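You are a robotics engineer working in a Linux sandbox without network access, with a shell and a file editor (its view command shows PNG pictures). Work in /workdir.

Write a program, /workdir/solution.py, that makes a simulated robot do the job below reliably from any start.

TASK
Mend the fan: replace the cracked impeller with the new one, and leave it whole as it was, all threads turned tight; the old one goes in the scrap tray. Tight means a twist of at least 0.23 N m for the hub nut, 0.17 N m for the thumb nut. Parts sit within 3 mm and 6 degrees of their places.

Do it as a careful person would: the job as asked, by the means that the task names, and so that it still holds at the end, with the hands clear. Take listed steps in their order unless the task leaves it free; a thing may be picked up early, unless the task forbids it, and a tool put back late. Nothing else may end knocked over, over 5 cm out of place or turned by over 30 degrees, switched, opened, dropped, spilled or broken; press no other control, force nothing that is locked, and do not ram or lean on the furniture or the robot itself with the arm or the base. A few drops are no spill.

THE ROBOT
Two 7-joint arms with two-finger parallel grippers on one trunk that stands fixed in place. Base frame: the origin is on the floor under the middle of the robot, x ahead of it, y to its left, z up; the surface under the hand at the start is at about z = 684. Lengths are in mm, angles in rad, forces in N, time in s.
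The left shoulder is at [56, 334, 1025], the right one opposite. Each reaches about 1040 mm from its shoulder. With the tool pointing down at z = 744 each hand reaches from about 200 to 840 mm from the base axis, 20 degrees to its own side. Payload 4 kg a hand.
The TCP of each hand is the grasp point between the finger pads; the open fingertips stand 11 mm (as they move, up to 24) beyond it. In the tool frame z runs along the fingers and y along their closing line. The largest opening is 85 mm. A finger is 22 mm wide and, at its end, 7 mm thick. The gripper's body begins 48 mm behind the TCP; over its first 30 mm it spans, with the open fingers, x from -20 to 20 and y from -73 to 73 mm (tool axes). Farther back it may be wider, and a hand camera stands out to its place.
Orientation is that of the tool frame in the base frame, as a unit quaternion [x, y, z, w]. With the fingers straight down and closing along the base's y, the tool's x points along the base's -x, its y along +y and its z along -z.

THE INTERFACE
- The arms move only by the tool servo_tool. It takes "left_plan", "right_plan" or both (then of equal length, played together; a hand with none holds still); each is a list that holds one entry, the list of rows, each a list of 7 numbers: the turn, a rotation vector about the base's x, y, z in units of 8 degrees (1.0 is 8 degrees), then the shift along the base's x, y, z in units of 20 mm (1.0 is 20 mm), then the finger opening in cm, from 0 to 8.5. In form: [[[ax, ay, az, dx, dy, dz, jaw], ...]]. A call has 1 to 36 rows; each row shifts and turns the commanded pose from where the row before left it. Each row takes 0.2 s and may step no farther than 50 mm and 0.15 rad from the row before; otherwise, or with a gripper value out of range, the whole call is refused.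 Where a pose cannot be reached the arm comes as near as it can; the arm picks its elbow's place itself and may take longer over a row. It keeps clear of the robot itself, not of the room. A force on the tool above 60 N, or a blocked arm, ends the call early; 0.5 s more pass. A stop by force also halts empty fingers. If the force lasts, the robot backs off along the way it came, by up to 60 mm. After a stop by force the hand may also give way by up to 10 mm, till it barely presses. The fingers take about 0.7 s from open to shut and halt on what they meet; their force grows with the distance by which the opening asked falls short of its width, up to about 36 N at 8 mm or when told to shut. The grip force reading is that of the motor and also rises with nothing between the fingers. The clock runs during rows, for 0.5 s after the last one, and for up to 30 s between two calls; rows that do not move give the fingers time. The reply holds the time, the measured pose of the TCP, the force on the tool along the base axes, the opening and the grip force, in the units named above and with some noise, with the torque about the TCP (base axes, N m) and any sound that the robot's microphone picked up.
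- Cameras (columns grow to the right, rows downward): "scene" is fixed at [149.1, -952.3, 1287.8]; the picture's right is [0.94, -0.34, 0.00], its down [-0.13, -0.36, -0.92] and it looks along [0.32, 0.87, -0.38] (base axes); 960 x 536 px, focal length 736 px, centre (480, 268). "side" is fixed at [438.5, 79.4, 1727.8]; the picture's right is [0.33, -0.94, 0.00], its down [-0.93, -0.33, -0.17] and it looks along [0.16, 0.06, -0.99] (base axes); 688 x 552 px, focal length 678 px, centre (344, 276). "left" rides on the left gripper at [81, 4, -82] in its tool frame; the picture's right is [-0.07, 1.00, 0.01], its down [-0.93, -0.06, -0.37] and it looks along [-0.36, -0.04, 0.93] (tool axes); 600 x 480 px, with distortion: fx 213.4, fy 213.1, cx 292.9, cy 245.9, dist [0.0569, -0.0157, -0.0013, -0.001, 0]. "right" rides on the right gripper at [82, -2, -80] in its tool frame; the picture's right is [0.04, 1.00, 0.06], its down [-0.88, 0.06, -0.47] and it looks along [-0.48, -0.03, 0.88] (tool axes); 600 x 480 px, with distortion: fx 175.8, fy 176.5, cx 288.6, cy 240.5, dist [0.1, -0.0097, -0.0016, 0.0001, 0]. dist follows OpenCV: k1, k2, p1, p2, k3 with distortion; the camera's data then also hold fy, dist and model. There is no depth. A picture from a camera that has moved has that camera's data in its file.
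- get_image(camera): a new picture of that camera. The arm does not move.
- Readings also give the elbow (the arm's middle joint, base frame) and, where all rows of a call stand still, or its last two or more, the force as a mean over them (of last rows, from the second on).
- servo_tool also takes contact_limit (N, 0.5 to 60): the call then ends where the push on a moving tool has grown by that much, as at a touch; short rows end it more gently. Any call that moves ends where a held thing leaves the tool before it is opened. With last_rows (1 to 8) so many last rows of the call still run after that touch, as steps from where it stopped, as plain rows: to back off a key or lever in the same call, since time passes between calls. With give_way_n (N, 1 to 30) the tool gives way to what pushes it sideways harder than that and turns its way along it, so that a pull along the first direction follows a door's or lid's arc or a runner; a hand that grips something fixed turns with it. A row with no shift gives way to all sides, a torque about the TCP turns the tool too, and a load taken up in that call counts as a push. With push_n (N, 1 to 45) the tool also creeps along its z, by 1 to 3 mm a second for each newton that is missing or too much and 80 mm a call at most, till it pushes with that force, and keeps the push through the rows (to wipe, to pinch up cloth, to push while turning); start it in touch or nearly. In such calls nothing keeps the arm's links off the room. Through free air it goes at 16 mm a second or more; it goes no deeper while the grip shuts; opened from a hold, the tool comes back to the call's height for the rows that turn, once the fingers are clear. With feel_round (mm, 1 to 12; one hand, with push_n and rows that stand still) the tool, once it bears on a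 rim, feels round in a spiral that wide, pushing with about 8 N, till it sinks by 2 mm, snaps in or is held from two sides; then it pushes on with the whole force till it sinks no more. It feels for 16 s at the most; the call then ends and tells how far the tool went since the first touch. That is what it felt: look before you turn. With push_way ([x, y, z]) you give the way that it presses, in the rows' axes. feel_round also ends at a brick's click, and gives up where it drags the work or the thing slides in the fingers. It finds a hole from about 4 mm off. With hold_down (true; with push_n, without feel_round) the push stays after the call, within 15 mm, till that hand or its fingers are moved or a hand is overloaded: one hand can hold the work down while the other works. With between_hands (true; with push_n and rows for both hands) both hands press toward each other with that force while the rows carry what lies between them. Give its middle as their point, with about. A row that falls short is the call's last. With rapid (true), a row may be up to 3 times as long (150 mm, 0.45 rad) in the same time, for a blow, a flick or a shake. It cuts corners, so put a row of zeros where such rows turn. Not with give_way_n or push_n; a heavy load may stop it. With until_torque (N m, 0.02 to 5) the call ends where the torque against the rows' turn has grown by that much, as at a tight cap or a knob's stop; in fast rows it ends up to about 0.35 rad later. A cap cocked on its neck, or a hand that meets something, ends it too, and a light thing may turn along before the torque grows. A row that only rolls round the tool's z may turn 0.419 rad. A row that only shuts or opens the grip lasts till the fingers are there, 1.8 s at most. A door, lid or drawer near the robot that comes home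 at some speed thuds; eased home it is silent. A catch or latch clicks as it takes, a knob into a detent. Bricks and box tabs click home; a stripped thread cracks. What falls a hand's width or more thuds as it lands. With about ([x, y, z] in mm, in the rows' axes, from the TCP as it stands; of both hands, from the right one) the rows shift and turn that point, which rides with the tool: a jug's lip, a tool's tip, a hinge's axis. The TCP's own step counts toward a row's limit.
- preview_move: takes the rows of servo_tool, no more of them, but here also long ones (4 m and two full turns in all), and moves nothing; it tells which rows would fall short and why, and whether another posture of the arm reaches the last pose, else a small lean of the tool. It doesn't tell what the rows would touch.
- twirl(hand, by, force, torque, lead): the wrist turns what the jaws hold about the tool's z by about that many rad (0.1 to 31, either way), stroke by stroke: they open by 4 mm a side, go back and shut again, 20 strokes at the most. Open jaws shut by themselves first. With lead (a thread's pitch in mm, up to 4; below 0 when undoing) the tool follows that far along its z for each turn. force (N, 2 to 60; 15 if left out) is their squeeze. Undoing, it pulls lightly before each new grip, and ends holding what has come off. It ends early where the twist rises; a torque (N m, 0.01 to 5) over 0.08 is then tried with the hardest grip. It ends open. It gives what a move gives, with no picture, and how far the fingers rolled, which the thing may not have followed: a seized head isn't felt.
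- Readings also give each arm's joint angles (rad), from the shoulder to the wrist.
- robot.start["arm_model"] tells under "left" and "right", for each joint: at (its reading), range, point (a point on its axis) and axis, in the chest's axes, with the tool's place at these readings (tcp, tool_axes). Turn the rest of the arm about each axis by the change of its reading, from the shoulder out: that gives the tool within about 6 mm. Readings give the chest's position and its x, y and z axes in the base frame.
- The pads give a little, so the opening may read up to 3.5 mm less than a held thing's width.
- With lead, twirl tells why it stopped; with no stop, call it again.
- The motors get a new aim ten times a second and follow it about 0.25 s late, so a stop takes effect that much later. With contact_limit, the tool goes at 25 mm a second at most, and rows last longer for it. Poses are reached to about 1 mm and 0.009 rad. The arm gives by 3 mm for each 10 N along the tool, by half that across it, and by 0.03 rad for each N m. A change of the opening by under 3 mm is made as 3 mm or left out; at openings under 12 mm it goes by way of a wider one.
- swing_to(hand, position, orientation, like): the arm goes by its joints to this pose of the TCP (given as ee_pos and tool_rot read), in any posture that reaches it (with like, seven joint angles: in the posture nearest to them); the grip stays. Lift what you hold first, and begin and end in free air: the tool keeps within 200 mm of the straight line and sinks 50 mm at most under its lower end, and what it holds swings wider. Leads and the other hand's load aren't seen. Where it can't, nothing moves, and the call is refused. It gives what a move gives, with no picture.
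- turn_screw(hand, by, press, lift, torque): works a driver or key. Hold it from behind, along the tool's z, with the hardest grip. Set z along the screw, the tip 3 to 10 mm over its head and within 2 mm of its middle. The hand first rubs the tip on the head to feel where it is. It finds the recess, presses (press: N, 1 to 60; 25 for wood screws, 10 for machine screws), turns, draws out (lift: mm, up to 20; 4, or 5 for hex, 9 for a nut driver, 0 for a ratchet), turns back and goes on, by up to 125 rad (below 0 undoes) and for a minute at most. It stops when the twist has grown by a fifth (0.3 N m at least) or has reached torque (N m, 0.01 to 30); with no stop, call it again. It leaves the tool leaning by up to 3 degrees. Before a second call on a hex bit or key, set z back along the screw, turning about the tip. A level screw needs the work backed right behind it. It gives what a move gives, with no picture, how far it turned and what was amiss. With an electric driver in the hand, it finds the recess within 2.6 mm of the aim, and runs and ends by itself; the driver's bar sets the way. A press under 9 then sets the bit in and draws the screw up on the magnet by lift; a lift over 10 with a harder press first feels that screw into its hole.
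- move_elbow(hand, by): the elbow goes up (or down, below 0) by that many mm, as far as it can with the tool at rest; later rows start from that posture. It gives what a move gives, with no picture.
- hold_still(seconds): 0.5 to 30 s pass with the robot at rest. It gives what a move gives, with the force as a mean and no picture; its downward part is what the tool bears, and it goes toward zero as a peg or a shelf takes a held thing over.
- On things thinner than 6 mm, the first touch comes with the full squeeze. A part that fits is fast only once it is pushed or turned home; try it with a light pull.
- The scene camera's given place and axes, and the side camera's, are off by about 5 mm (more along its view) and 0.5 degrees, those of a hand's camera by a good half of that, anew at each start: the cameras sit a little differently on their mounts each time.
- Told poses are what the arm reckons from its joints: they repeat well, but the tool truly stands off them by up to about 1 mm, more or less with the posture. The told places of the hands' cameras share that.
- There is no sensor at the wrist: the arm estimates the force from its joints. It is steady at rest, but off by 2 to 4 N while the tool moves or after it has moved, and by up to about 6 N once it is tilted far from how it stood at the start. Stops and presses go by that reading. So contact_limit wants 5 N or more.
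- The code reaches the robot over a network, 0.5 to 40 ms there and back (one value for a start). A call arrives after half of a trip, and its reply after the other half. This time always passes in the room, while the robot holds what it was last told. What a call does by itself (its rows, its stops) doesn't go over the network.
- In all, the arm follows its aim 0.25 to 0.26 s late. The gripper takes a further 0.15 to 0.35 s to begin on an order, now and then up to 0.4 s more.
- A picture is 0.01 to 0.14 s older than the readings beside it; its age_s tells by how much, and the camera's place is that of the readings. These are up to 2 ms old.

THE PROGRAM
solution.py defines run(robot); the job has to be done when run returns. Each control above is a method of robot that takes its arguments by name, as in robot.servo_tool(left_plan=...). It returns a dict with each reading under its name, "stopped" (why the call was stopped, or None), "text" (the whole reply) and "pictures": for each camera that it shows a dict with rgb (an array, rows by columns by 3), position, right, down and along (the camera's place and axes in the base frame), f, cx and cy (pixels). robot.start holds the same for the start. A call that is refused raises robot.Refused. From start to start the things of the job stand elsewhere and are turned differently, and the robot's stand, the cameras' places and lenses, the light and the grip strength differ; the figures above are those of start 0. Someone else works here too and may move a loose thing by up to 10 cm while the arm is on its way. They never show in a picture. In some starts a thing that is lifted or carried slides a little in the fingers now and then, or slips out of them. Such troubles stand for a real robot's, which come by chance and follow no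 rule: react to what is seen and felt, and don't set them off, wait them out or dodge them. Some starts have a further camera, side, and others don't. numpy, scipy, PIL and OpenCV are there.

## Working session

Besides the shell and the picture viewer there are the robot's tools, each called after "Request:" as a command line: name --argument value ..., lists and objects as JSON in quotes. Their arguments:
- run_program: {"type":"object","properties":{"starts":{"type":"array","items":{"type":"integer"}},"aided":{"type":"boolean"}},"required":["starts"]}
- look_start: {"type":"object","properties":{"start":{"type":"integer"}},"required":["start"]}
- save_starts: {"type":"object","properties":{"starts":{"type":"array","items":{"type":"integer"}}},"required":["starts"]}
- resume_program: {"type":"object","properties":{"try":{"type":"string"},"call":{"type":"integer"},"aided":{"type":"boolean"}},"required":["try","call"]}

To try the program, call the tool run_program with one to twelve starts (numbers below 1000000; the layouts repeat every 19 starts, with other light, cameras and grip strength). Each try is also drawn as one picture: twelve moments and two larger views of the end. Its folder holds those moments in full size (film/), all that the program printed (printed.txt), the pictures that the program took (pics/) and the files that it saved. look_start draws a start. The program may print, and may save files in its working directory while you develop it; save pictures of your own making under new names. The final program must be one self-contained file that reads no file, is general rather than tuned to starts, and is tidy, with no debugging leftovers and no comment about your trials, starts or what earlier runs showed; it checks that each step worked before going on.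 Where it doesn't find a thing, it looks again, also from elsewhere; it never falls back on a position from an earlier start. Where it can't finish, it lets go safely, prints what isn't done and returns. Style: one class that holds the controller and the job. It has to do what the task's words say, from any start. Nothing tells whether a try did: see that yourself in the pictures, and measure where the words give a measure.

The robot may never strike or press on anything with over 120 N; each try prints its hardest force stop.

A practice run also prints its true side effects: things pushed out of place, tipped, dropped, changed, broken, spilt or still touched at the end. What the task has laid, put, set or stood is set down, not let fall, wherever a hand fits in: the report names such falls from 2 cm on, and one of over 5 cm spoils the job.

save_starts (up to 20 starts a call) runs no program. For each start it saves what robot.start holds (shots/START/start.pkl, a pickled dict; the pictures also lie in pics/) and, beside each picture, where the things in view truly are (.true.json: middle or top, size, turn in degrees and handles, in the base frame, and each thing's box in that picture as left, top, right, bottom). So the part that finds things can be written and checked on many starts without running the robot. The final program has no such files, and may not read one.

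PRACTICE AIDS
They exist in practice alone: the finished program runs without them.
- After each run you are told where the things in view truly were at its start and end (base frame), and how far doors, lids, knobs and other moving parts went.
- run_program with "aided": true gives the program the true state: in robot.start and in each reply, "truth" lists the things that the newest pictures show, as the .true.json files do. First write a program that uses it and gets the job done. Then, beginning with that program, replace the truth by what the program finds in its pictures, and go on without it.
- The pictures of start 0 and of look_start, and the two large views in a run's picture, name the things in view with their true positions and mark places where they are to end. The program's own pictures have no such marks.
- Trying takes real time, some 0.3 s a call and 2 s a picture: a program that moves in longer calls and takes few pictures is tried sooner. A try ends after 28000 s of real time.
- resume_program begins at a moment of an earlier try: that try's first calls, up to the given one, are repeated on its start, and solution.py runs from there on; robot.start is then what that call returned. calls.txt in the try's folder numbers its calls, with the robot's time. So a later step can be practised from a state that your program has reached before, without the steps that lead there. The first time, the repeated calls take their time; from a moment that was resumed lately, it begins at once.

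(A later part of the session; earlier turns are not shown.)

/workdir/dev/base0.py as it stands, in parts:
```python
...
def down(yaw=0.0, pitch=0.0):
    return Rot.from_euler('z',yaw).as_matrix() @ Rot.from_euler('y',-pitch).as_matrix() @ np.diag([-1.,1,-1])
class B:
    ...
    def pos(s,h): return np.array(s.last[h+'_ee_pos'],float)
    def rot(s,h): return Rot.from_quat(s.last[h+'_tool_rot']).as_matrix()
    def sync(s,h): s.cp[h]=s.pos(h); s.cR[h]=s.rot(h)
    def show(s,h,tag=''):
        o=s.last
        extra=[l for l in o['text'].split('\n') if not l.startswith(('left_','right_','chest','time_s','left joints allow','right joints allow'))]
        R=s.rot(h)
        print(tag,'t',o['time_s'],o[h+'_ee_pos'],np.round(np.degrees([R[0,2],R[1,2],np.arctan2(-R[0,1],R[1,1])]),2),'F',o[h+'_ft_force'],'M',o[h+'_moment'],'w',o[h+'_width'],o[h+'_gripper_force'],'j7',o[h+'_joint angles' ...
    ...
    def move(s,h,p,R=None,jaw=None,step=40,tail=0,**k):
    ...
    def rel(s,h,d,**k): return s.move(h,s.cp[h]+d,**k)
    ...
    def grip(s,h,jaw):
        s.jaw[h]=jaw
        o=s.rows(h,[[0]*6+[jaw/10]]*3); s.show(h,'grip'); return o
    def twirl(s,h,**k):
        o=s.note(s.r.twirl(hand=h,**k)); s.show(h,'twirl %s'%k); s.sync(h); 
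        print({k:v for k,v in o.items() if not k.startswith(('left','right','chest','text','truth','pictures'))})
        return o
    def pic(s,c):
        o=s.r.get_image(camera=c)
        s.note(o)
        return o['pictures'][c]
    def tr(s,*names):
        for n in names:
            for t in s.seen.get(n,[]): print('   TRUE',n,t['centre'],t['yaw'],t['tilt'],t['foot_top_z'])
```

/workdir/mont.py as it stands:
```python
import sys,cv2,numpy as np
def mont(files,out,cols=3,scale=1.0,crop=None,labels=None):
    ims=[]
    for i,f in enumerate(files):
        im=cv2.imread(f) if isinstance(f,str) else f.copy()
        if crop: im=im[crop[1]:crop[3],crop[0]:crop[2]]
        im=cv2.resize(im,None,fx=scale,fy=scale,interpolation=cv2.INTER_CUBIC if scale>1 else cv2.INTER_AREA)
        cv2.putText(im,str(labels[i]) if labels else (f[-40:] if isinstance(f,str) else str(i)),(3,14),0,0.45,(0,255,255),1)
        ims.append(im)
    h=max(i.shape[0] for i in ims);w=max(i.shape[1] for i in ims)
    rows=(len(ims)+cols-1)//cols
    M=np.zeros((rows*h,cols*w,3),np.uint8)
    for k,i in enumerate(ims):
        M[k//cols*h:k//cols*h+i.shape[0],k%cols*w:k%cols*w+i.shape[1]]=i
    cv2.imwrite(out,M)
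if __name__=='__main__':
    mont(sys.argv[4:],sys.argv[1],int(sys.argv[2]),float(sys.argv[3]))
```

Request:
resume_program --try "002_start2" --call 33 --aided true

```text
start 2: the program ran to its end; ended at 149 s after 53 calls; force stops 0; side effects: the hand isn't clear of fan guard; fan nut was turned back after it was tightened; picture: runs/003_start2/film.png
truly, at the start (base frame, mm): new impeller middle [421.0, -267.0, 839.0], turned 73.0 degrees; finger guard middle [537.0, 30.0, 914.0], turned -87.0 degrees; hub nut middle [537.0, 30.0, 905.0], turned -87.0 degrees; thumb nut middle [533.0, 103.0, 905.0], turned -87.0 degrees; thumb nut middle [540.0, -44.0, 905.0], turned -87.0 degrees; front disc middle [537.0, 30.0, 920.0], turned -87.0 degrees; cracked impeller middle [538.0, 30.0, 884.0], turned -87.0 degrees; scrap tray top [469.0, 262.0, 830.0], turned 131.0 degrees; scrap tray middle [469.0, 262.0, 841.0], turned 131.0 degrees
truly, at the end (base frame, mm): new impeller middle [421.0, -267.0, 839.0], turned 73.0 degrees; finger guard middle [537.0, 30.0, 914.0], turned -87.0 degrees; hub nut middle [537.0, 30.0, 905.0], turned -87.0 degrees; thumb nut middle [533.0, 103.0, 908.0], turned -8.0 degrees; thumb nut middle [540.0, -44.0, 905.0], turned -87.0 degrees; front disc middle [641.0, 329.0, 868.0], turned -87.0 degrees; cracked impeller middle [538.0, 30.0, 884.0], turned -87.0 degrees; scrap tray top [469.0, 262.0, 830.0], turned 131.0 degrees; scrap tray middle [469.0, 262.0, 841.0], turned 131.0 degrees; leaflet middle [881.0, 110.0, 954.0], turned -104.0 degrees
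, 970.9] [-0.23 -0.34 -0.11] F [0.6, -0.1, -0.4] M [0.25, 0.06, -0.06] w 85.1 0.1 j7 2.126 
move->[580.  30. 970.] t 65.4 [580.1, 29.7, 969.8] [-0.23 -0.34 -0.11] F [0.4, -0.6, -0.7] M [0.33, -0.03, -0.05] w 85.1 0.0 j7 2.124 
move->[580.  30. 970.] t 66.2 [580.0, 29.6, 969.7] [-0.23 -0.34 -0.11] F [0.5, -0.7, -0.9] M [0.34, -0.02, -0.04] w 85.1 0.0 j7 2.124 
move->[580.  30. 970.] t 66.9 [580.0, 29.6, 969.8] [-0.23 -0.34 -0.11] F [0.6, -0.7, -0.8] M [0.35, 0.0, -0.04] w 85.1 0.0 j7 2.124 
move->[580.  30. 970.] t 67.6 [580.0, 29.6, 969.8] [-0.23 -0.34 -0.11] F [0.4, -0.7, -0.8] M [0.35, -0.04, -0.04] w 85.1 0.0 j7 2.124 
move->[580.  30. 970.] t 68.3 [580.0, 29.6, 969.8] [-0.23 -0.34 -0.11] F [0.3, -0.9, -0.7] M [0.38, -0.05, -0.04] w 85.1 0.0 j7 2.124 
move->[580.  30. 970.] t 69.0 [579.9, 29.3, 969.7] [-0.11  0.46 -0.12] F [0.3, -0.7, -0.8] M [0.3, -0.05, 0.03] w 85.1 0.2 j7 2.126 
move->[580.  30. 970.] t 69.8 [580.7, 30.1, 970.9] [ 0.23 -0.   -0.11] F [0.6, -0.6, -0.1] M [0.35, -0.05, 0.03] w 85.1 0.1 j7 2.124 
move->[580.  30. 970.] t 70.5 [579.6, 30.3, 970.0] [-0.23 -0.34  0.34] F [0.6, -0.2, 0.8] M [0.17, -0.01, 0.03] w 85.1 0.2 j7 2.115 
move->[580.  30. 970.] t 71.2 [580.2, 30.3, 969.6] [ 0.23  0.11 -0.11] F [-0.6, 0.3, 0.9] M [0.08, -0.18, -0.05] w 85.1 0.1 j7 2.121 
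move->[580.  30. 970.] t 71.9 [580.2, 30.3, 969.8] [ 0.23  0.11 -0.11] F [-0.8, 0.2, 0.9] M [0.1, -0.21, -0.05] w 85.1 0.2 j7 2.121 
move->[533. 103. 970.] t 74.8 [533.4, 102.8, 970.2] [ 0.   -0.16 90.32] F [0.8, 0.2, -0.6] M [-0.09, -0.09, -0.01] w 40.3 0.1 j7 0.593 
move->[533. 103. 945.] t 75.6 [532.7, 103.0, 945.2] [ 0.   -0.16 90.16] F [0.6, -0.3, 0.8] M [0.07, 0.13, -0.01] w 40.3 0.0 j7 0.578 
move->[533. 103. 924.] t 77.0 [533.0, 103.1, 924.0] [-0.08 -0.24 90.16] F [0.5, -0.3, -0.2] M [0.14, 0.18, 0.08] w 40.3 0.2 j7 0.562 
move->[533. 103. 924.] t 77.7 [533.1, 103.2, 924.0] [ 0.   -0.16 90.16] F [0.5, -0.1, -0.2] M [0.12, 0.19, 0.08] w 40.3 0.1 j7 0.562 
move->[533. 103. 924.] t 78.4 [532.9, 102.6, 924.1] [ 0.24  0.08 89.59] F [-0.5, 0.6, 0.0] M [0.1, 0.11, 0.1] w 40.3 0.1 j7 0.562 
twirl {'by': -25, 'lead': -1.0, 'force': 30} t 148.9 [532.6, 103.4, 926.2] [-0.3  -0.78 -9.98] F [-0.1, 0.6, 0.2] M [0.09, -0.07, -0.02] w 35.3 0.1 j7 -3.002 ['fingers rolled: -13.98', 'strokes: 6']
{'stopped': None, 'time_s': 148.9, 'fingers rolled': -13.98, 'strokes': 6}
   TRUE thumb nut [533.0, 103.0, 908.0] -8.0 0 [900.0, 915.0]
   TRUE thumb nut [540.0, -44.0, 905.0] -87.0 0 [898.0, 913.0]
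```

```bash
cd /workdir; head -34 runs/003_start2/printed.txt | cut -c1-200; P=runs/003_start2/pics; ls $P | grep png | tr '\n' ' '; python3 mont.py v/a.png 3 1 $(ls $P/*left.png | tail -6)
```

```text
move->[ 640.  330. 1067.] t 35.9 [640.6, 329.8, 1066.6] [-0.11 -0.23 -0.11] F [0.8, -0.9, -1.0] M [0.18, 0.23, 0.18] w 30.4 70.4 j7 2.7 
move->[640. 330. 935.] t 37.2 [640.6, 329.8, 934.9] [ 0.   -0.11 -0.  ] F [-0.4, 0.9, -1.0] M [-0.06, -0.12, 0.11] w 30.4 70.6 j7 2.545 
move->[640. 330. 910.] t 40.0 [640.5, 329.3, 920.3] [ 0.23  0.11 -0.11] F [1.2, 0.5, -0.6] M [0.02, 0.23, 0.21] w 30.4 70.1 j7 2.524 ["stopped in row 11 (left hand): the force on the tool changed by a
grip t 41.5 [640.6, 329.3, 920.2] [-0.23 -0.23 -0.11] F [1.5, -0.3, -0.5] M [0.2, 0.18, 0.02] w 50.4 0.1 j7 2.531 
   TRUE front disc [641.0, 329.0, 868.0] -87.0 0 [826.0, 911.0]
move->[ 640.  330. 1040.] t 43.4 [640.4, 329.5, 1039.9] [-0.34 -0.23 -0.11] F [1.0, 0.2, -1.2] M [0.01, 0.09, -0.01] w 85.1 0.1 j7 2.66 
move->[ 560.   30. 1040.] t 46.2 [561.1, 29.9, 1040.2] [-0.23 -0.34 -0.11] F [1.6, 0.7, -0.9] M [0.08, 0.35, 0.1] w 85.1 0.1 j7 2.15 
move->[580.  30. 970.] t 47.9 [580.7, 29.2, 970.2] [-0.23 -0.34 -0.11] F [1.0, -0.2, 0.2] M [0.16, 0.27, 0.17] w 85.1 0.1 j7 2.126 
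small steps
move->[580.3  30.  970. ] t 48.7 [580.8, 29.2, 970.1] [-0.23 -0.34 -0.11] F [0.9, -0.2, 0.1] M [0.16, 0.26, 0.17] w 85.1 0.1 j7 2.126 
move->[580.6  30.  970. ] t 49.4 [580.8, 29.3, 970.2] [-0.23 -0.34 -0.11] F [1.1, -0.1, 0.2] M [0.15, 0.29, 0.18] w 85.1 0.1 j7 2.126 
move->[580.9  30.  970. ] t 50.1 [580.8, 29.2, 970.2] [-0.23 -0.34 -0.11] F [1.0, -0.1, 0.2] M [0.15, 0.28, 0.18] w 85.1 0.0 j7 2.126 
move->[581.2  30.  970. ] t 50.9 [581.5, 29.1, 969.8] [-0.23 -0.34 -0.23] F [0.6, -0.7, -0.1] M [0.23, 0.12, 0.06] w 85.1 0.1 j7 2.129 
move->[580.9  30.  970. ] t 51.6 [581.7, 29.4, 969.8] [-0.23 -0.34 -0.11] F [0.9, -0.7, 0.1] M [0.23, 0.14, 0.06] w 85.1 0.0 j7 2.129 
move->[580.6  30.  970. ] t 52.3 [581.7, 29.4, 969.9] [-0.23 -0.34 -0.11] F [0.9, -0.4, 0.0] M [0.18, 0.14, 0.06] w 85.1 0.1 j7 2.129 
move->[580.3  30.  970. ] t 53.0 [580.8, 28.9, 969.7] [-0.23 -0.34 -0.11] F [0.7, -0.3, 0.1] M [0.13, 0.03, 0.09] w 85.1 0.0 j7 2.126 
move->[580.  30. 970.] t 53.7 [580.2, 29.6, 969.7] [-0.23 -0.34 -0.11] F [0.4, -0.3, 0.3] M [0.19, -0.01, 0.12] w 85.1 0.0 j7 2.124 
move->[580.   30.3 970. ] t 54.5 [580.2, 29.6, 969.7] [-0.23 -0.34 -0.11] F [0.4, -0.1, 0.2] M [0.17, -0.01, 0.12] w 85.1 0.2 j7 2.124 
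move->[580.   30.6 970. ] t 55.2 [580.2, 29.6, 969.6] [-0.23 -0.34 -0.11] F [0.5, -0.1, 0.0] M [0.15, 0.0, 0.12] w 85.1 0.1 j7 2.124 
move->[580.   30.9 970. ] t 55.9 [580.2, 29.6, 969.6] [-0.23 -0.34 -0.11] F [0.4, -0.2, 0.2] M [0.17, -0.01, 0.12] w 85.1 0.0 j7 2.124 
move->[580.   31.2 970. ] t 56.6 [580.5, 31.0, 969.9] [-0.23 -0.34 -0.11] F [0.7, -0.1, -0.1] M [0.2, -0.04, 0.08] w 85.1 0.1 j7 2.126 
move->[580.   30.9 970. ] t 57.4 [580.9, 30.1, 970.0] [-0.23 -0.34 -0.11] F [0.3, 0.2, -0.7] M [0.18, -0.05, 0.02] w 85.1 0.0 j7 2.128 
move->[580.   30.6 970. ] t 58.2 [580.2, 29.6, 969.4] [-0.23 -0.34 -0.11] F [0.7, -0.1, -0.8] M [0.25, 0.06, -0.01] w 85.1 0.1 j7 2.124 
move->[580.   30.3 970. ] t 58.9 [580.2, 29.6, 969.8] [-0.23 -0.34 -0.11] F [0.7, 0.0, -0.7] M [0.24, 0.04, 0.0] w 85.1 0.2 j7 2.124 
move->[580.  30. 970.] t 59.7 [580.2, 29.6, 969.7] [-0.23 -0.34 -0.11] F [0.8, 0.0, -0.8] M [0.23, 0.05, 0.0] w 85.1 0.0 j7 2.124 
move->[580.   30.  970.3] t 60.4 [580.2, 29.6, 969.7] [-0.23 -0.34 -0.11] F [0.9, -0.1, -0.9] M [0.25, 0.07, 0.0] w 85.1 0.0 j7 2.124 
move->[580.   30.  970.6] t 61.1 [580.3, 29.7, 970.9] [-0.23 -0.34 -0.11] F [0.6, -0.1, -0.6] M [0.23, 0.06, -0.06] w 85.1 0.0 j7 2.126 
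move->[580.   30.  970.9] t 61.8 [580.3, 29.7, 970.9] [-0.23 -0.34 -0.11] F [0.7, -0.1, -0.8] M [0.25, 0.07, -0.06] w 85.1 0.0 j7 2.126 
move->[580.   30.  971.2] t 62.5 [580.3, 29.7, 970.9] [-0.23 -0.34 -0.11] F [0.6, 0.0, -0.6] M [0.22, 0.05, -0.05] w 85.1 0.0 j7 2.126 
move->[580.   30.  970.9] t 63.3 [580.3, 29.7, 970.9] [-0.23 -0.34 -0.11] F [0.6, 0.0, -0.4] M [0.22, 0.06, -0.05] w 85.1 0.0 j7 2.126 
move->[580.   30.  970.6] t 64.0 [580.3, 29.7, 970.9] [-0.23 -0.34 -0.11] F [0.6, 0.0, -0.5] M [0.22, 0.07, -0.06] w 85.1 0.0 j7 2.126 
move->[580.   30.  970.3] t 64.7 [580.3, 29.7, 970.9] [-0.23 -0.34 -0.11] F [0.6, -0.1, -0.4] M [0.25, 0.06, -0.06] w 85.1 0.1 j7 2.126 
move->[580.  30. 970.] t 65.4 [580.1, 29.7, 969.8] [-0.23 -0.34 -0.11] F [0.4, -0.6, -0.7] M [0.33, -0.03, -0.05] w 85.1 0.0 j7 2.124 
move->[580.  30. 970.] t 66.2 [580.0, 29.6, 969.7] [-0.23 -0.34 -0.11] F [0.5, -0.7, -0.9] M [0.34, -0.02, -0.04] w 85.1 0.0 j7 2.124 
045_left.png 049_left.png 051_left.png 091_left.png 093_left.png 098_left.png 101_left.png 
```

View /workdir/v/a.png

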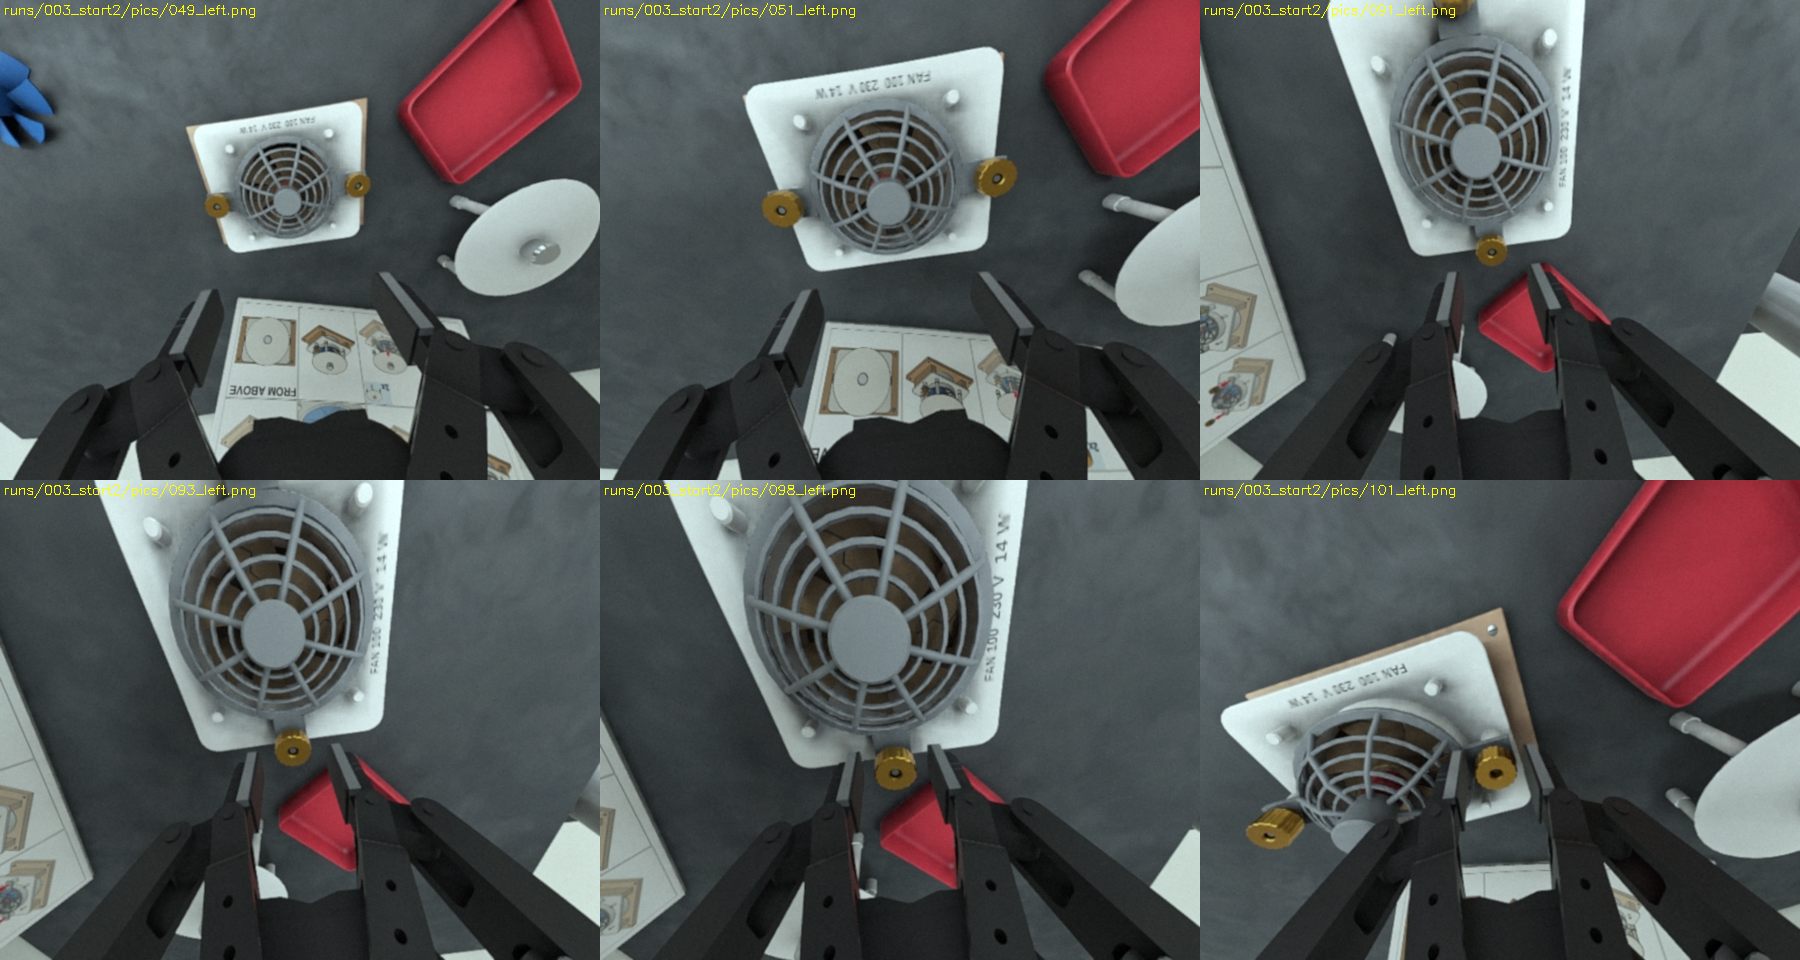

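```bash
cd /workdir; tail -3 runs/003_start2/calls.txt; cat dev/base0.py - > solution.py <<'E'
def run(robot):
    b=B(robot); h='left'
    print(b.last['left_joint angles'])
    for i in range(3):
        o=b.twirl(h,by=-25,lead=-1.25,force=30); b.pic(h); b.tr('thumb nut')
        print(b.last['left_joint angles'])
        if o['left_gripper_force']>5: break
    b.jaw[h]=0
    b.rel(h,[0,0,4],contact_limit=8); b.pic(h); b.tr('thumb nut')
    b.rel(h,[0,0,20],contact_limit=8); b.pic(h); b.tr('thumb nut'); b.pic('scene')
E
```

```text
84 78.5 s get_image
85 148.9 s twirl
86 148.9 s get_image
```

Request:
resume_program --try "003_start2" --call 85 --aided true

```text
start 2: the program ran to its end; ended at 329 s after 11 calls; force stops 0; side effects: fan nut is still touched; picture: runs/004_start2/film.png
truly, at the start (base frame, mm): new impeller middle [421.0, -267.0, 839.0], turned 73.0 degrees; finger guard middle [537.0, 30.0, 914.0], turned -87.0 degrees; hub nut middle [537.0, 30.0, 905.0], turned -87.0 degrees; thumb nut middle [533.0, 103.0, 905.0], turned -87.0 degrees; thumb nut middle [540.0, -44.0, 905.0], turned -87.0 degrees; front disc middle [537.0, 30.0, 920.0], turned -87.0 degrees; cracked impeller middle [538.0, 30.0, 884.0], turned -87.0 degrees; scrap tray top [469.0, 262.0, 830.0], turned 131.0 degrees; scrap tray middle [469.0, 262.0, 841.0], turned 131.0 degrees
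truly, at the end (base frame, mm): new impeller middle [421.0, -267.0, 839.0], turned 73.0 degrees; finger guard middle [537.0, 30.0, 914.0], turned -87.0 degrees; hub nut middle [537.0, 30.0, 905.0], turned -87.0 degrees; thumb nut middle [533.0, 103.0, 941.0], turned -8.0 degrees; thumb nut middle [540.0, -44.0, 905.0], turned -87.0 degrees; front disc middle [641.0, 329.0, 868.0], turned -87.0 degrees; cracked impeller middle [538.0, 30.0, 884.0], turned -87.0 degrees; scrap tray top [469.0, 262.0, 830.0], turned 131.0 degrees; scrap tray middle [469.0, 262.0, 841.0], turned 131.0 degrees; leaflet middle [881.0, 110.0, 954.0], turned -104.0 degrees
[0.878, 0.695, 0.785, 1.429, -0.517, 1.227, -3.002]
twirl {'by': -25, 'lead': -1.25, 'force': 30} t 219.6 [533.2, 103.0, 927.6] [ 0.57 -0.05 -9.52] F [-0.2, -1.1, 0.1] M [0.15, -0.1, 0.01] w 35.3 0.1 j7 -2.991 ['fingers rolled: -12.566', 'strokes: 5']
{'stopped': None, 'time_s': 219.6, 'fingers rolled': -12.566, 'strokes': 5}
   TRUE thumb nut [533.0, 103.0, 910.0] -9.0 0 [902.0, 917.0]
   TRUE thumb nut [540.0, -44.0, 905.0] -87.0 0 [898.0, 913.0]
[0.92, 0.707, 0.848, 1.435, -0.543, 1.232, -2.991]
twirl {'by': -25, 'lead': -1.25, 'force': 30} t 290.9 [533.2, 103.0, 930.2] [-0.3   0.48 -9.41] F [-0.7, 0.7, 0.4] M [-0.07, -0.08, 0.08] w 35.3 0.3 j7 -2.997 ['fingers rolled: -12.566', 'strokes: 5']
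{'stopped': None, 'time_s': 290.9, 'fingers rolled': -12.566, 'strokes': 5}
   TRUE thumb nut [533.0, 103.0, 912.0] -9.0 0 [904.0, 919.0]
   TRUE thumb nut [540.0, -44.0, 905.0] -87.0 0 [898.0, 913.0]
[0.918, 0.721, 0.859, 1.407, -0.543, 1.271, -2.997]
twirl {'by': -25, 'lead': -1.25, 'force': 30} t 326.6 [532.8, 103.3, 937.0] [-0.46  0.04 -9.52] F [-0.9, 0.1, -0.9] M [0.1, -0.23, -0.07] w 23.6 70.5 j7 -2.976 ['fingers rolled: -6.283', 'strokes: 3', 'stopped: it has come off its thread and is still held']
{'stopped': 'it has come off its thread and is still held', 'time_s': 326.6, 'fingers rolled': -6.283, 'strokes': 3}
   TRUE thumb nut [533.0, 103.0, 918.0] -8.0 1 [910.0, 926.0]
   TRUE thumb nut [540.0, -44.0, 905.0] -87.0 0 [898.0, 913.0]
[0.929, 0.721, 0.895, 1.401, -0.565, 1.295, -2.976]
move->[532.8 103.3 941. ] t 327.4 [532.4, 103.4, 940.6] [-0.46  0.04 -9.52] F [0.1, -0.4, -0.9] M [0.21, -0.02, -0.05] w 23.6 70.6 j7 -2.979 
   TRUE thumb nut [533.0, 103.0, 922.0] -8.0 1 [914.0, 929.0]
   TRUE thumb nut [540.0, -44.0, 905.0] -87.0 0 [898.0, 913.0]
move->[532.8 103.3 961. ] t 328.7 [533.1, 103.1, 960.3] [-0.46  0.04 -9.52] F [-0.6, 0.3, -1.5] M [0.13, -0.13, 0.14] w 23.6 70.7 j7 -2.995 
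   TRUE thumb nut [533.0, 103.0, 942.0] -8.0 1 [934.0, 949.0]
   TRUE thumb nut [540.0, -44.0, 905.0] -87.0 0 [898.0, 913.0]
```

```bash
cd /workdir; tail -1 runs/004_start2/calls.txt; cat >> dev/base0.py <<'E'
    def roll(s,h,ang,dz=0,per=0.4,**k):
        n=int(np.ceil(abs(ang)/per)); 
        z=-s.cR[h][:,2]
        rows=[[*(z*np.degrees(ang)/8/n),0,0,dz/20/n,s.jaw[h]/10]]*n
        o=s.rows(h,rows,**k)
        if o['stopped'] or 'out of reach' in o['text']: s.sync(h)
        else: s.cR[h]=Rot.from_rotvec(z*ang).as_matrix()@s.cR[h]; s.cp[h]=s.cp[h]+[0,0,dz]
        s.show(h,'roll %.2f'%ang); return o
    def j7(s,h): return s.last[h+'_joint angles'][6]
    def yaw(s,h): R=s.rot(h); return np.arctan2(-R[0,1],R[1,1])
E
cat dev/base0.py - > solution.py <<'E'
def run(robot):
    b=B(robot); h='left'
    b.move(h,[533,103,1000],down(b.yaw(h)))
    b.roll(h,-4.5)
    b.move(h,[380,100,1000])
    b.move(h,[380,100,860])
    b.move(h,[380,100,845],contact_limit=6,step=1.5)
    b.grip(h,40); b.pic(h); b.tr('thumb nut')
    b.move(h,[380,100,1000])
    b.move(h,[540,-44,1000])
    b.roll(h,b.j7(h)-2.7)
    b.move(h,[540,-44,924],contact_limit=6)
    for i in range(12):
        b.grip(h,0)
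        b.roll(h,5.3,dz=1.0)
        o=b.rel(h,[0,0,3],tail=2)
        if o['left_ft_force'][2]>-3: break
        b.rel(h,[0,0,-3],jaw=36,tail=2)
        b.roll(h,-5.3)
    b.rel(h,[0,0,20],contact_limit=8); b.pic(h); b.tr('thumb nut')
E
```

```text
96 328.8 s get_image
```

Request:
resume_program --try "004_start2" --call 94 --aided true

```text
start 2: the program ran to its end; ended at 375 s after 21 calls; force stops 0; side effects: fan nut is still touched; fan nut was turned back after it was tightened; picture: runs/005_start2/film.png
truly, at the start (base frame, mm): new impeller middle [421.0, -267.0, 839.0], turned 73.0 degrees; finger guard middle [537.0, 30.0, 914.0], turned -87.0 degrees; hub nut middle [537.0, 30.0, 905.0], turned -87.0 degrees; thumb nut middle [533.0, 103.0, 905.0], turned -87.0 degrees; thumb nut middle [540.0, -44.0, 905.0], turned -87.0 degrees; front disc middle [537.0, 30.0, 920.0], turned -87.0 degrees; cracked impeller middle [538.0, 30.0, 884.0], turned -87.0 degrees; scrap tray top [469.0, 262.0, 830.0], turned 131.0 degrees; scrap tray middle [469.0, 262.0, 841.0], turned 131.0 degrees
truly, at the end (base frame, mm): new impeller middle [421.0, -267.0, 839.0], turned 73.0 degrees; finger guard middle [538.0, 31.0, 914.0], turned -87.0 degrees; hub nut middle [537.0, 30.0, 905.0], turned -87.0 degrees; thumb nut middle [379.0, 100.0, 834.0], turned 94.0 degrees; thumb nut middle [540.0, -44.0, 907.0], turned 160.0 degrees; front disc middle [641.0, 329.0, 868.0], turned -87.0 degrees; cracked impeller middle [538.0, 30.0, 884.0], turned -87.0 degrees; scrap tray top [469.0, 262.0, 830.0], turned 131.0 degrees; scrap tray middle [469.0, 262.0, 841.0], turned 131.0 degrees; leaflet middle [881.0, 110.0, 954.0], turned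 -104.0 degrees
.0] [-0.08 -0.08 92.75] F [-0.8, -0.1, 1.5] M [0.22, 0.03, 0.06] w 23.6 70.7 j7 0.119 ["stopped in row 8 (left hand): the force on the tool changed by as much as was asked; the commanded pose now lies on the row's line, as far along as the tool got"]
grip t 340.5 [379.7, 100.1, 852.0] [-0.08 -0.08 92.75] F [-0.3, -0.3, 0.7] M [0.18, 0.03, 0.05] w 40.3 0.0 j7 0.119 
   TRUE thumb nut [379.0, 100.0, 834.0] 94.0 0 [826.0, 841.0]
   TRUE thumb nut [540.0, -44.0, 905.0] -87.0 0 [898.0, 913.0]
move->[ 380.  100. 1000.] t 341.9 [379.9, 99.8, 1000.1] [ 0.   -0.16 92.59] F [-0.1, 1.3, 0.0] M [0.02, -0.07, 0.01] w 40.3 0.1 j7 0.332 
move->[ 540.  -44. 1000.] t 344.4 [540.2, -43.5, 1000.6] [-0.08 -0.08 92.75] F [-0.5, 0.3, -1.1] M [0.04, -0.13, 0.0] w 40.3 0.1 j7 0.503 
roll -2.20 t 347.2 [540.1, -43.1, 1000.2] [  0.14   0.08 -33.1 ] F [-0.4, 0.5, -0.4] M [0.06, -0.01, -0.05] w 40.3 0.2 j7 2.597 
move->[540. -44. 924.] t 350.8 [540.0, -43.4, 924.3] [  0.11  -0.03 -32.88] F [-0.5, 0.2, 0.2] M [0.11, -0.08, 0.01] w 40.3 0.1 j7 2.51 
grip t 352.5 [540.2, -43.1, 924.4] [  0.14   0.08 -32.77] F [1.9, 0.6, 0.1] M [0.23, -0.13, 0.07] w 23.9 70.6 j7 2.508 
roll 5.30 t 357.6 [540.2, -43.3, 925.5] [  0.08  -0.08 -89.35] F [0.3, 2.0, 0.8] M [-0.04, 0.08, 0.17] w 23.9 70.7 j7 -1.799 
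move->[540. -44. 928.] t 358.7 [540.2, -43.3, 925.4] [  0.08  -0.08 -89.35] F [0.1, 0.6, -6.9] M [-0.02, 0.05, 0.14] w 23.9 70.2 j7 -1.799 
move->[540. -44. 925.] t 360.6 [540.4, -43.7, 924.6] [  0.     0.   -89.35] F [0.4, 1.6, 0.0] M [-0.11, 0.15, 0.12] w 36.4 0.0 j7 -1.801 
roll -5.30 t 366.4 [540.1, -44.1, 925.9] [  0.03   0.11 -32.99] F [0.9, 0.3, -0.1] M [0.13, -0.07, -0.17] w 36.4 0.0 j7 2.515 
grip t 367.9 [540.4, -43.0, 926.3] [  0.17   0.19 -32.77] F [1.4, 2.6, -0.9] M [0.24, -0.11, -0.04] w 24.5 70.9 j7 2.513 
roll 5.30 t 373.0 [540.2, -43.2, 927.3] [  0.     0.   -89.19] F [2.9, 3.9, 0.4] M [-0.15, 0.05, 0.0] w 24.5 70.7 j7 -1.791 
move->[540. -44. 929.] t 374.1 [540.2, -43.3, 927.3] [ -0.08  -0.08 -89.03] F [2.6, 4.8, -1.8] M [-0.2, 0.12, 0.0] w 24.5 70.4 j7 -1.794 
move->[540. -44. 949.] t 375.2 [540.2, -43.3, 927.3] [ -0.16  -0.   -88.87] F [2.2, 2.7, 1.0] M [-0.06, 0.08, 0.03] w 24.5 70.9 j7 -1.799 ["stopped in row 1 (left hand): the force on the tool changed by as much as was asked; the commanded pose now lies on the row's line, as far along as the tool got"]
   TRUE thumb nut [379.0, 100.0, 834.0] 94.0 0 [826.0, 841.0]
   TRUE thumb nut [540.0, -44.0, 907.0] 160.0 0 [900.0, 915.0]
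```

```bash
cd /workdir; head -24 runs/005_start2/printed.txt | cut -c1-250; tail -1 runs/005_start2/calls.txt
```

```text
move->[ 533.  103. 1000.] t 329.5 [532.7, 102.8, 1001.0] [ 0.11 -0.01 -9.52] F [0.1, 0.3, -0.9] M [0.15, 0.06, 0.09] w 23.6 70.4 j7 -3.026 
roll -4.50 t 333.9 [532.5, 103.2, 1000.4] [ 0.   -0.   92.92] F [-0.3, 0.4, -0.8] M [0.05, 0.1, 0.14] w 23.6 70.6 j7 0.557 
move->[ 380.  100. 1000.] t 335.2 [380.1, 99.8, 1000.1] [ 0.08  0.08 93.08] F [-0.6, 0.2, -0.5] M [-0.03, -0.19, 0.05] w 23.6 70.9 j7 0.328 
move->[380. 100. 860.] t 336.6 [379.7, 99.5, 859.6] [ 0.   -0.16 92.59] F [-0.5, 1.1, -0.5] M [0.04, 0.06, 0.04] w 23.6 71.0 j7 0.131 
move->[380. 100. 845.] t 338.8 [379.7, 100.2, 852.0] [-0.08 -0.08 92.75] F [-0.8, -0.1, 1.5] M [0.22, 0.03, 0.06] w 23.6 70.7 j7 0.119 ["stopped in row 8 (left hand): the force on the tool changed by as much as was asked; the commanded pose now lies 
grip t 340.5 [379.7, 100.1, 852.0] [-0.08 -0.08 92.75] F [-0.3, -0.3, 0.7] M [0.18, 0.03, 0.05] w 40.3 0.0 j7 0.119 
   TRUE thumb nut [379.0, 100.0, 834.0] 94.0 0 [826.0, 841.0]
   TRUE thumb nut [540.0, -44.0, 905.0] -87.0 0 [898.0, 913.0]
move->[ 380.  100. 1000.] t 341.9 [379.9, 99.8, 1000.1] [ 0.   -0.16 92.59] F [-0.1, 1.3, 0.0] M [0.02, -0.07, 0.01] w 40.3 0.1 j7 0.332 
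move->[ 540.  -44. 1000.] t 344.4 [540.2, -43.5, 1000.6] [-0.08 -0.08 92.75] F [-0.5, 0.3, -1.1] M [0.04, -0.13, 0.0] w 40.3 0.1 j7 0.503 
roll -2.20 t 347.2 [540.1, -43.1, 1000.2] [  0.14   0.08 -33.1 ] F [-0.4, 0.5, -0.4] M [0.06, -0.01, -0.05] w 40.3 0.2 j7 2.597 
move->[540. -44. 924.] t 350.8 [540.0, -43.4, 924.3] [  0.11  -0.03 -32.88] F [-0.5, 0.2, 0.2] M [0.11, -0.08, 0.01] w 40.3 0.1 j7 2.51 
grip t 352.5 [540.2, -43.1, 924.4] [  0.14   0.08 -32.77] F [1.9, 0.6, 0.1] M [0.23, -0.13, 0.07] w 23.9 70.6 j7 2.508 
roll 5.30 t 357.6 [540.2, -43.3, 925.5] [  0.08  -0.08 -89.35] F [0.3, 2.0, 0.8] M [-0.04, 0.08, 0.17] w 23.9 70.7 j7 -1.799 
move->[540. -44. 928.] t 358.7 [540.2, -43.3, 925.4] [  0.08  -0.08 -89.35] F [0.1, 0.6, -6.9] M [-0.02, 0.05, 0.14] w 23.9 70.2 j7 -1.799 
move->[540. -44. 925.] t 360.6 [540.4, -43.7, 924.6] [  0.     0.   -89.35] F [0.4, 1.6, 0.0] M [-0.11, 0.15, 0.12] w 36.4 0.0 j7 -1.801 
roll -5.30 t 366.4 [540.1, -44.1, 925.9] [  0.03   0.11 -32.99] F [0.9, 0.3, -0.1] M [0.13, -0.07, -0.17] w 36.4 0.0 j7 2.515 
grip t 367.9 [540.4, -43.0, 926.3] [  0.17   0.19 -32.77] F [1.4, 2.6, -0.9] M [0.24, -0.11, -0.04] w 24.5 70.9 j7 2.513 
roll 5.30 t 373.0 [540.2, -43.2, 927.3] [  0.     0.   -89.19] F [2.9, 3.9, 0.4] M [-0.15, 0.05, 0.0] w 24.5 70.7 j7 -1.791 
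move->[540. -44. 929.] t 374.1 [540.2, -43.3, 927.3] [ -0.08  -0.08 -89.03] F [2.6, 4.8, -1.8] M [-0.2, 0.12, 0.0] w 24.5 70.4 j7 -1.794 
move->[540. -44. 949.] t 375.2 [540.2, -43.3, 927.3] [ -0.16  -0.   -88.87] F [2.2, 2.7, 1.0] M [-0.06, 0.08, 0.03] w 24.5 70.9 j7 -1.799 ["stopped in row 1 (left hand): the force on the tool changed by as much as was asked; the commanded pose now li
   TRUE thumb nut [379.0, 100.0, 834.0] 94.0 0 [826.0, 841.0]
   TRUE thumb nut [540.0, -44.0, 907.0] 160.0 0 [900.0, 915.0]
115 375.2 s get_image
```

```bash
cd /workdir; cat >> dev/base0.py <<'E'
    def undo(s,h,p,sign=1,n=14):
        s.roll(h,(s.j7(h)-2.8*sign))
        s.move(h,p,down(s.yaw(h)),contact_limit=6)
        w0=None
        for i in range(n):
            s.jaw[h]=0; s.rows(h,[[0]*7]); s.show(h,'shut')
            z0=s.pos(h)[2]; w0=s.last[h+'_width']
            s.roll(h,5.6*sign,dz=z0+3.5-s.cp[h][2])
            rise=s.pos(h)[2]-z0; print('  rise',rise)
            if rise>2.2: return True
            if rise<0.3 and i==0: return False
            s.jaw[h]=w0+7
            s.move(h,[p[0],p[1],s.pos(h)[2]],tail=1)
            s.roll(h,-5.6*sign)
E
cat dev/base0.py - > solution.py <<'E'
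def run(robot):
    b=B(robot); h='left'
    b.move(h,[533,103,1000],down(b.yaw(h)))
    b.roll(h,-4.5)
    b.move(h,[380,100,1000])
    b.move(h,[380,100,856])
    b.move(h,[380,100,845],contact_limit=6,step=1.5)
    b.grip(h,40); b.pic(h); b.tr('thumb nut')
    b.move(h,[380,100,1000])
    b.move(h,[540,-44,950],jaw=34)
    b.undo(h,[540,-43.4,928])
    b.rel(h,[0,0,20],contact_limit=8); b.pic(h); b.tr('thumb nut','finger guard')
    b.move(h,[540,-44,1000]); b.roll(h,-4.5)
    b.move(h,[380,30,1000],down()); b.move(h,[380,30,860])
    b.move(h,[380,30,845],contact_limit=6,step=1.5)
    b.grip(h,45); b.move(h,[380,30,1000]); b.move(h,[537.5,30.5,1000]); b.pic(h); b.tr('finger guard')
    b.move(h,[537.5,30.5,960]); b.pic(h)
    b.move(h,[537.5,30.5,930],contact_limit=6,step=2); b.rel(h,[0,0,4])
    b.grip(h,0); b.pic(h)
    b.rel(h,[0,0,25],contact_limit=10); b.pic(h); b.tr('finger guard')
    b.rel(h,[0,0,50]); b.move(h,[360,-90,1020]); b.move(h,[360,-90,885]); b.move(h,[360,-90,860],contact_limit=6,step=1.5)
    b.grip(h,50); b.pic(h); b.tr('finger guard')
    b.move(h,[380,-90,950],jaw=85); b.pic(h)
    b.move(h,[350,-90,950],down(0,0.9)); b.move(h,[350,-90,900],down(0,0.9)); b.pic(h)
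    b.move(h,[350,-90,1000]); b.move(h,[570,30,1000],down()); b.pic(h)
    b.move(h,[537,30,950],jaw=40); b.pic(h); b.tr('hub nut','cracked impeller')
    ok=b.undo(h,[537,30,926]); b.pic(h); b.tr('hub nut','cracked impeller')
    if not ok: return
    b.rel(h,[0,0,20],contact_limit=8); b.pic(h); b.tr('hub nut')
    b.move(h,[537,30,1000]); b.roll(h,-4.5)
    b.move(h,[340,170,1000],down()); b.move(h,[340,170,860])
    b.move(h,[340,170,845],contact_limit=6,step=1.5)
    b.grip(h,45); b.move(h,[340,170,1000]); b.pic(h); b.move(h,[570,30,970],jaw=85); b.pic(h)
    b.move(h,[537,30,940],jaw=40); b.pic(h); b.tr('cracked impeller')
    b.move(h,[537,30,900],contact_limit=6,step=2); b.rel(h,[0,0,2.5]); b.grip(h,0); b.pic(h)
    for i in range(6): b.rel(h,[0,0,2])
    b.rel(h,[0,0,40],contact_limit=20); b.pic(h); b.tr('cracked impeller')
    b.rel(h,[0,0,30]); b.pic('scene')
    b.move(h,[469,262,990]);b.move(h,[469,262,885]); b.move(h,[469,262,860],contact_limit=6,step=1.5); b.grip(h,45); b.pic(h); b.tr('cracked impeller')
    b.move(h,[469,262,990],jaw=85); b.pic(h); b.move(h,[570,30,970]); b.pic(h);b.move(h,[537,30,930]); b.pic(h)
    b.move(h,[537,30,970],down(0,0.7)); b.move(h,[537,30,945]); b.pic(h)
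    b.move(h,[537,230,1100],down()); h='right'
    b.move(h,[450,-267,920],down()); b.pic(h); b.move(h,[480,-267,875],down()); b.pic(h)
    b.move(h,[421,-267,920],down(0,0.9)); b.move(h,[421,-267,895]); b.pic(h)
E
```

```text
(no output)
```

Request:
resume_program --try "004_start2" --call 94 --aided true

```text
start 2: the program ran to its end; ended at 667 s after 161 calls; force stops 0; side effects: fan guard was dropped, not set down; picture: runs/006_start2/film.png
truly, at the start (base frame, mm): new impeller middle [421.0, -267.0, 839.0], turned 73.0 degrees; finger guard middle [537.0, 30.0, 914.0], turned -87.0 degrees; hub nut middle [537.0, 30.0, 905.0], turned -87.0 degrees; thumb nut middle [533.0, 103.0, 905.0], turned -87.0 degrees; thumb nut middle [540.0, -44.0, 905.0], turned -87.0 degrees; front disc middle [537.0, 30.0, 920.0], turned -87.0 degrees; cracked impeller middle [538.0, 30.0, 884.0], turned -87.0 degrees; scrap tray top [469.0, 262.0, 830.0], turned 131.0 degrees; scrap tray middle [469.0, 262.0, 841.0], turned 131.0 degrees
truly, at the end (base frame, mm): new impeller middle [421.0, -267.0, 839.0], turned 73.0 degrees; finger guard middle [371.0, -81.0, 846.0], turned -87.0 degrees; hub nut middle [338.0, 168.0, 834.0], turned 46.0 degrees; thumb nut middle [379.0, 100.0, 834.0], turned 94.0 degrees; thumb nut middle [379.0, 30.0, 834.0], turned 42.0 degrees; front disc middle [641.0, 329.0, 868.0], turned -87.0 degrees; cracked impeller middle [470.0, 260.0, 843.0], turned -88.0 degrees; scrap tray top [469.0, 262.0, 830.0], turned 131.0 degrees; scrap tray middle [469.0, 262.0, 841.0], turned 131.0 degrees; leaflet middle [881.0, 110.0, 954.0], turned -104.0 degrees
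23 -0.34] F [0.4, 0.9, 0.0] M [0.18, 0.09, -0.01] w 31.7 71.1 j7 2.101 
move->[469. 262. 990.] t 643.0 [468.5, 261.0, 989.4] [-0.34  0.12 -0.34] F [-0.2, 0.4, -0.8] M [0.11, 0.01, -0.15] w 31.7 70.3 j7 2.285 
move->[469. 262. 885.] t 644.3 [468.1, 260.6, 884.3] [-0.34  0.23 -0.34] F [1.0, 0.6, -1.4] M [-0.05, 0.09, 0.07] w 31.7 70.6 j7 2.154 
move->[469. 262. 860.] t 647.1 [469.1, 261.0, 870.3] [-0.34  0.23 -0.34] F [0.4, 0.0, 1.0] M [0.29, -0.17, 0.06] w 31.7 70.1 j7 2.136 ["stopped in row 11 (left hand): the force on the tool changed by as much as was asked; the commanded pose now lies on the row's line, as far along as the tool got"]
grip t 648.6 [469.1, 261.0, 870.3] [-0.34  0.23 -0.34] F [0.3, 0.1, 0.9] M [0.29, -0.18, 0.06] w 45.5 0.1 j7 2.136 
   TRUE cracked impeller [470.0, 260.0, 843.0] -88.0 0 [830.0, 856.0]
move->[469. 262. 990.] t 649.8 [468.1, 261.1, 990.7] [-0.34  0.23 -0.34] F [0.1, 1.1, -1.2] M [-0.18, -0.06, -0.08] w 85.1 0.1 j7 2.292 
move->[570.  30. 970.] t 652.5 [570.5, 29.8, 970.6] [-0.34  0.23 -0.34] F [0.5, 0.1, -1.4] M [0.09, 0.05, -0.01] w 85.1 0.0 j7 2.169 
move->[537.  30. 930.] t 654.2 [536.2, 29.0, 928.8] [-0.46  0.23 -0.34] F [-0.1, 0.7, 1.2] M [0.07, -0.01, -0.03] w 85.1 0.1 j7 2.044 
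move->[537.  30. 970.] t 655.8 [536.5, 29.1, 969.6] [36.54  0.31 -0.17] F [0.5, 0.8, -0.7] M [0.12, 0.05, 0.07] w 85.1 0.0 j7 1.33 
move->[537.  30. 945.] t 657.2 [536.6, 30.0, 945.0] [36.62  0.14 -0.14] F [-1.0, 1.2, -0.1] M [0.21, -0.09, 0.06] w 85.1 0.0 j7 1.246 
move->[ 537.  230. 1100.] t 659.4 [535.5, 229.9, 1099.4] [-0.46 -0.11 -0.46] F [0.1, -1.1, -0.7] M [0.29, -0.16, -0.02] w 85.1 0.0 j7 2.454 
move->[ 450. -267.  920.] t 661.2 [449.5, -266.6, 919.4] [-0.23  0.11  0.11] F [0.3, 0.8, 0.5] M [-0.24, 0.11, 0.07] w 85.1 0.0 j7 2.765 
move->[ 480. -267.  875.] t 662.1 [480.0, -266.6, 874.5] [-0.23 -0.    0.11] F [0.3, 0.8, 1.3] M [-0.2, 0.28, -0.03] w 85.1 0.4 j7 2.724 
move->[ 421. -267.  920.] t 666.2 [437.2, -266.0, 908.4] [35.21 -0.18  0.03] F [2.7, 2.5, -0.4] M [-0.33, 0.56, -0.15] w 85.1 0.0 j7 1.077 ['right hand out of reach, approached as far as the arm can: row 6 (row 6: joint 4 at its end (1 is at the shoulder); short by 9.0 mm and 0.105 rad)']
move->[ 421. -267.  895.] t 667.0 [436.4, -266.4, 907.2] [35.13 -0.18  0.03] F [3.1, 3.1, -0.9] M [-0.43, 0.63, -0.17] w 85.1 0.1 j7 1.073 ['right hand out of reach, approached as far as the arm can: row 1 (row 1: joint 4 at its end (1 is at the shoulder); short by 20.0 mm and 0.0 rad)']
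```

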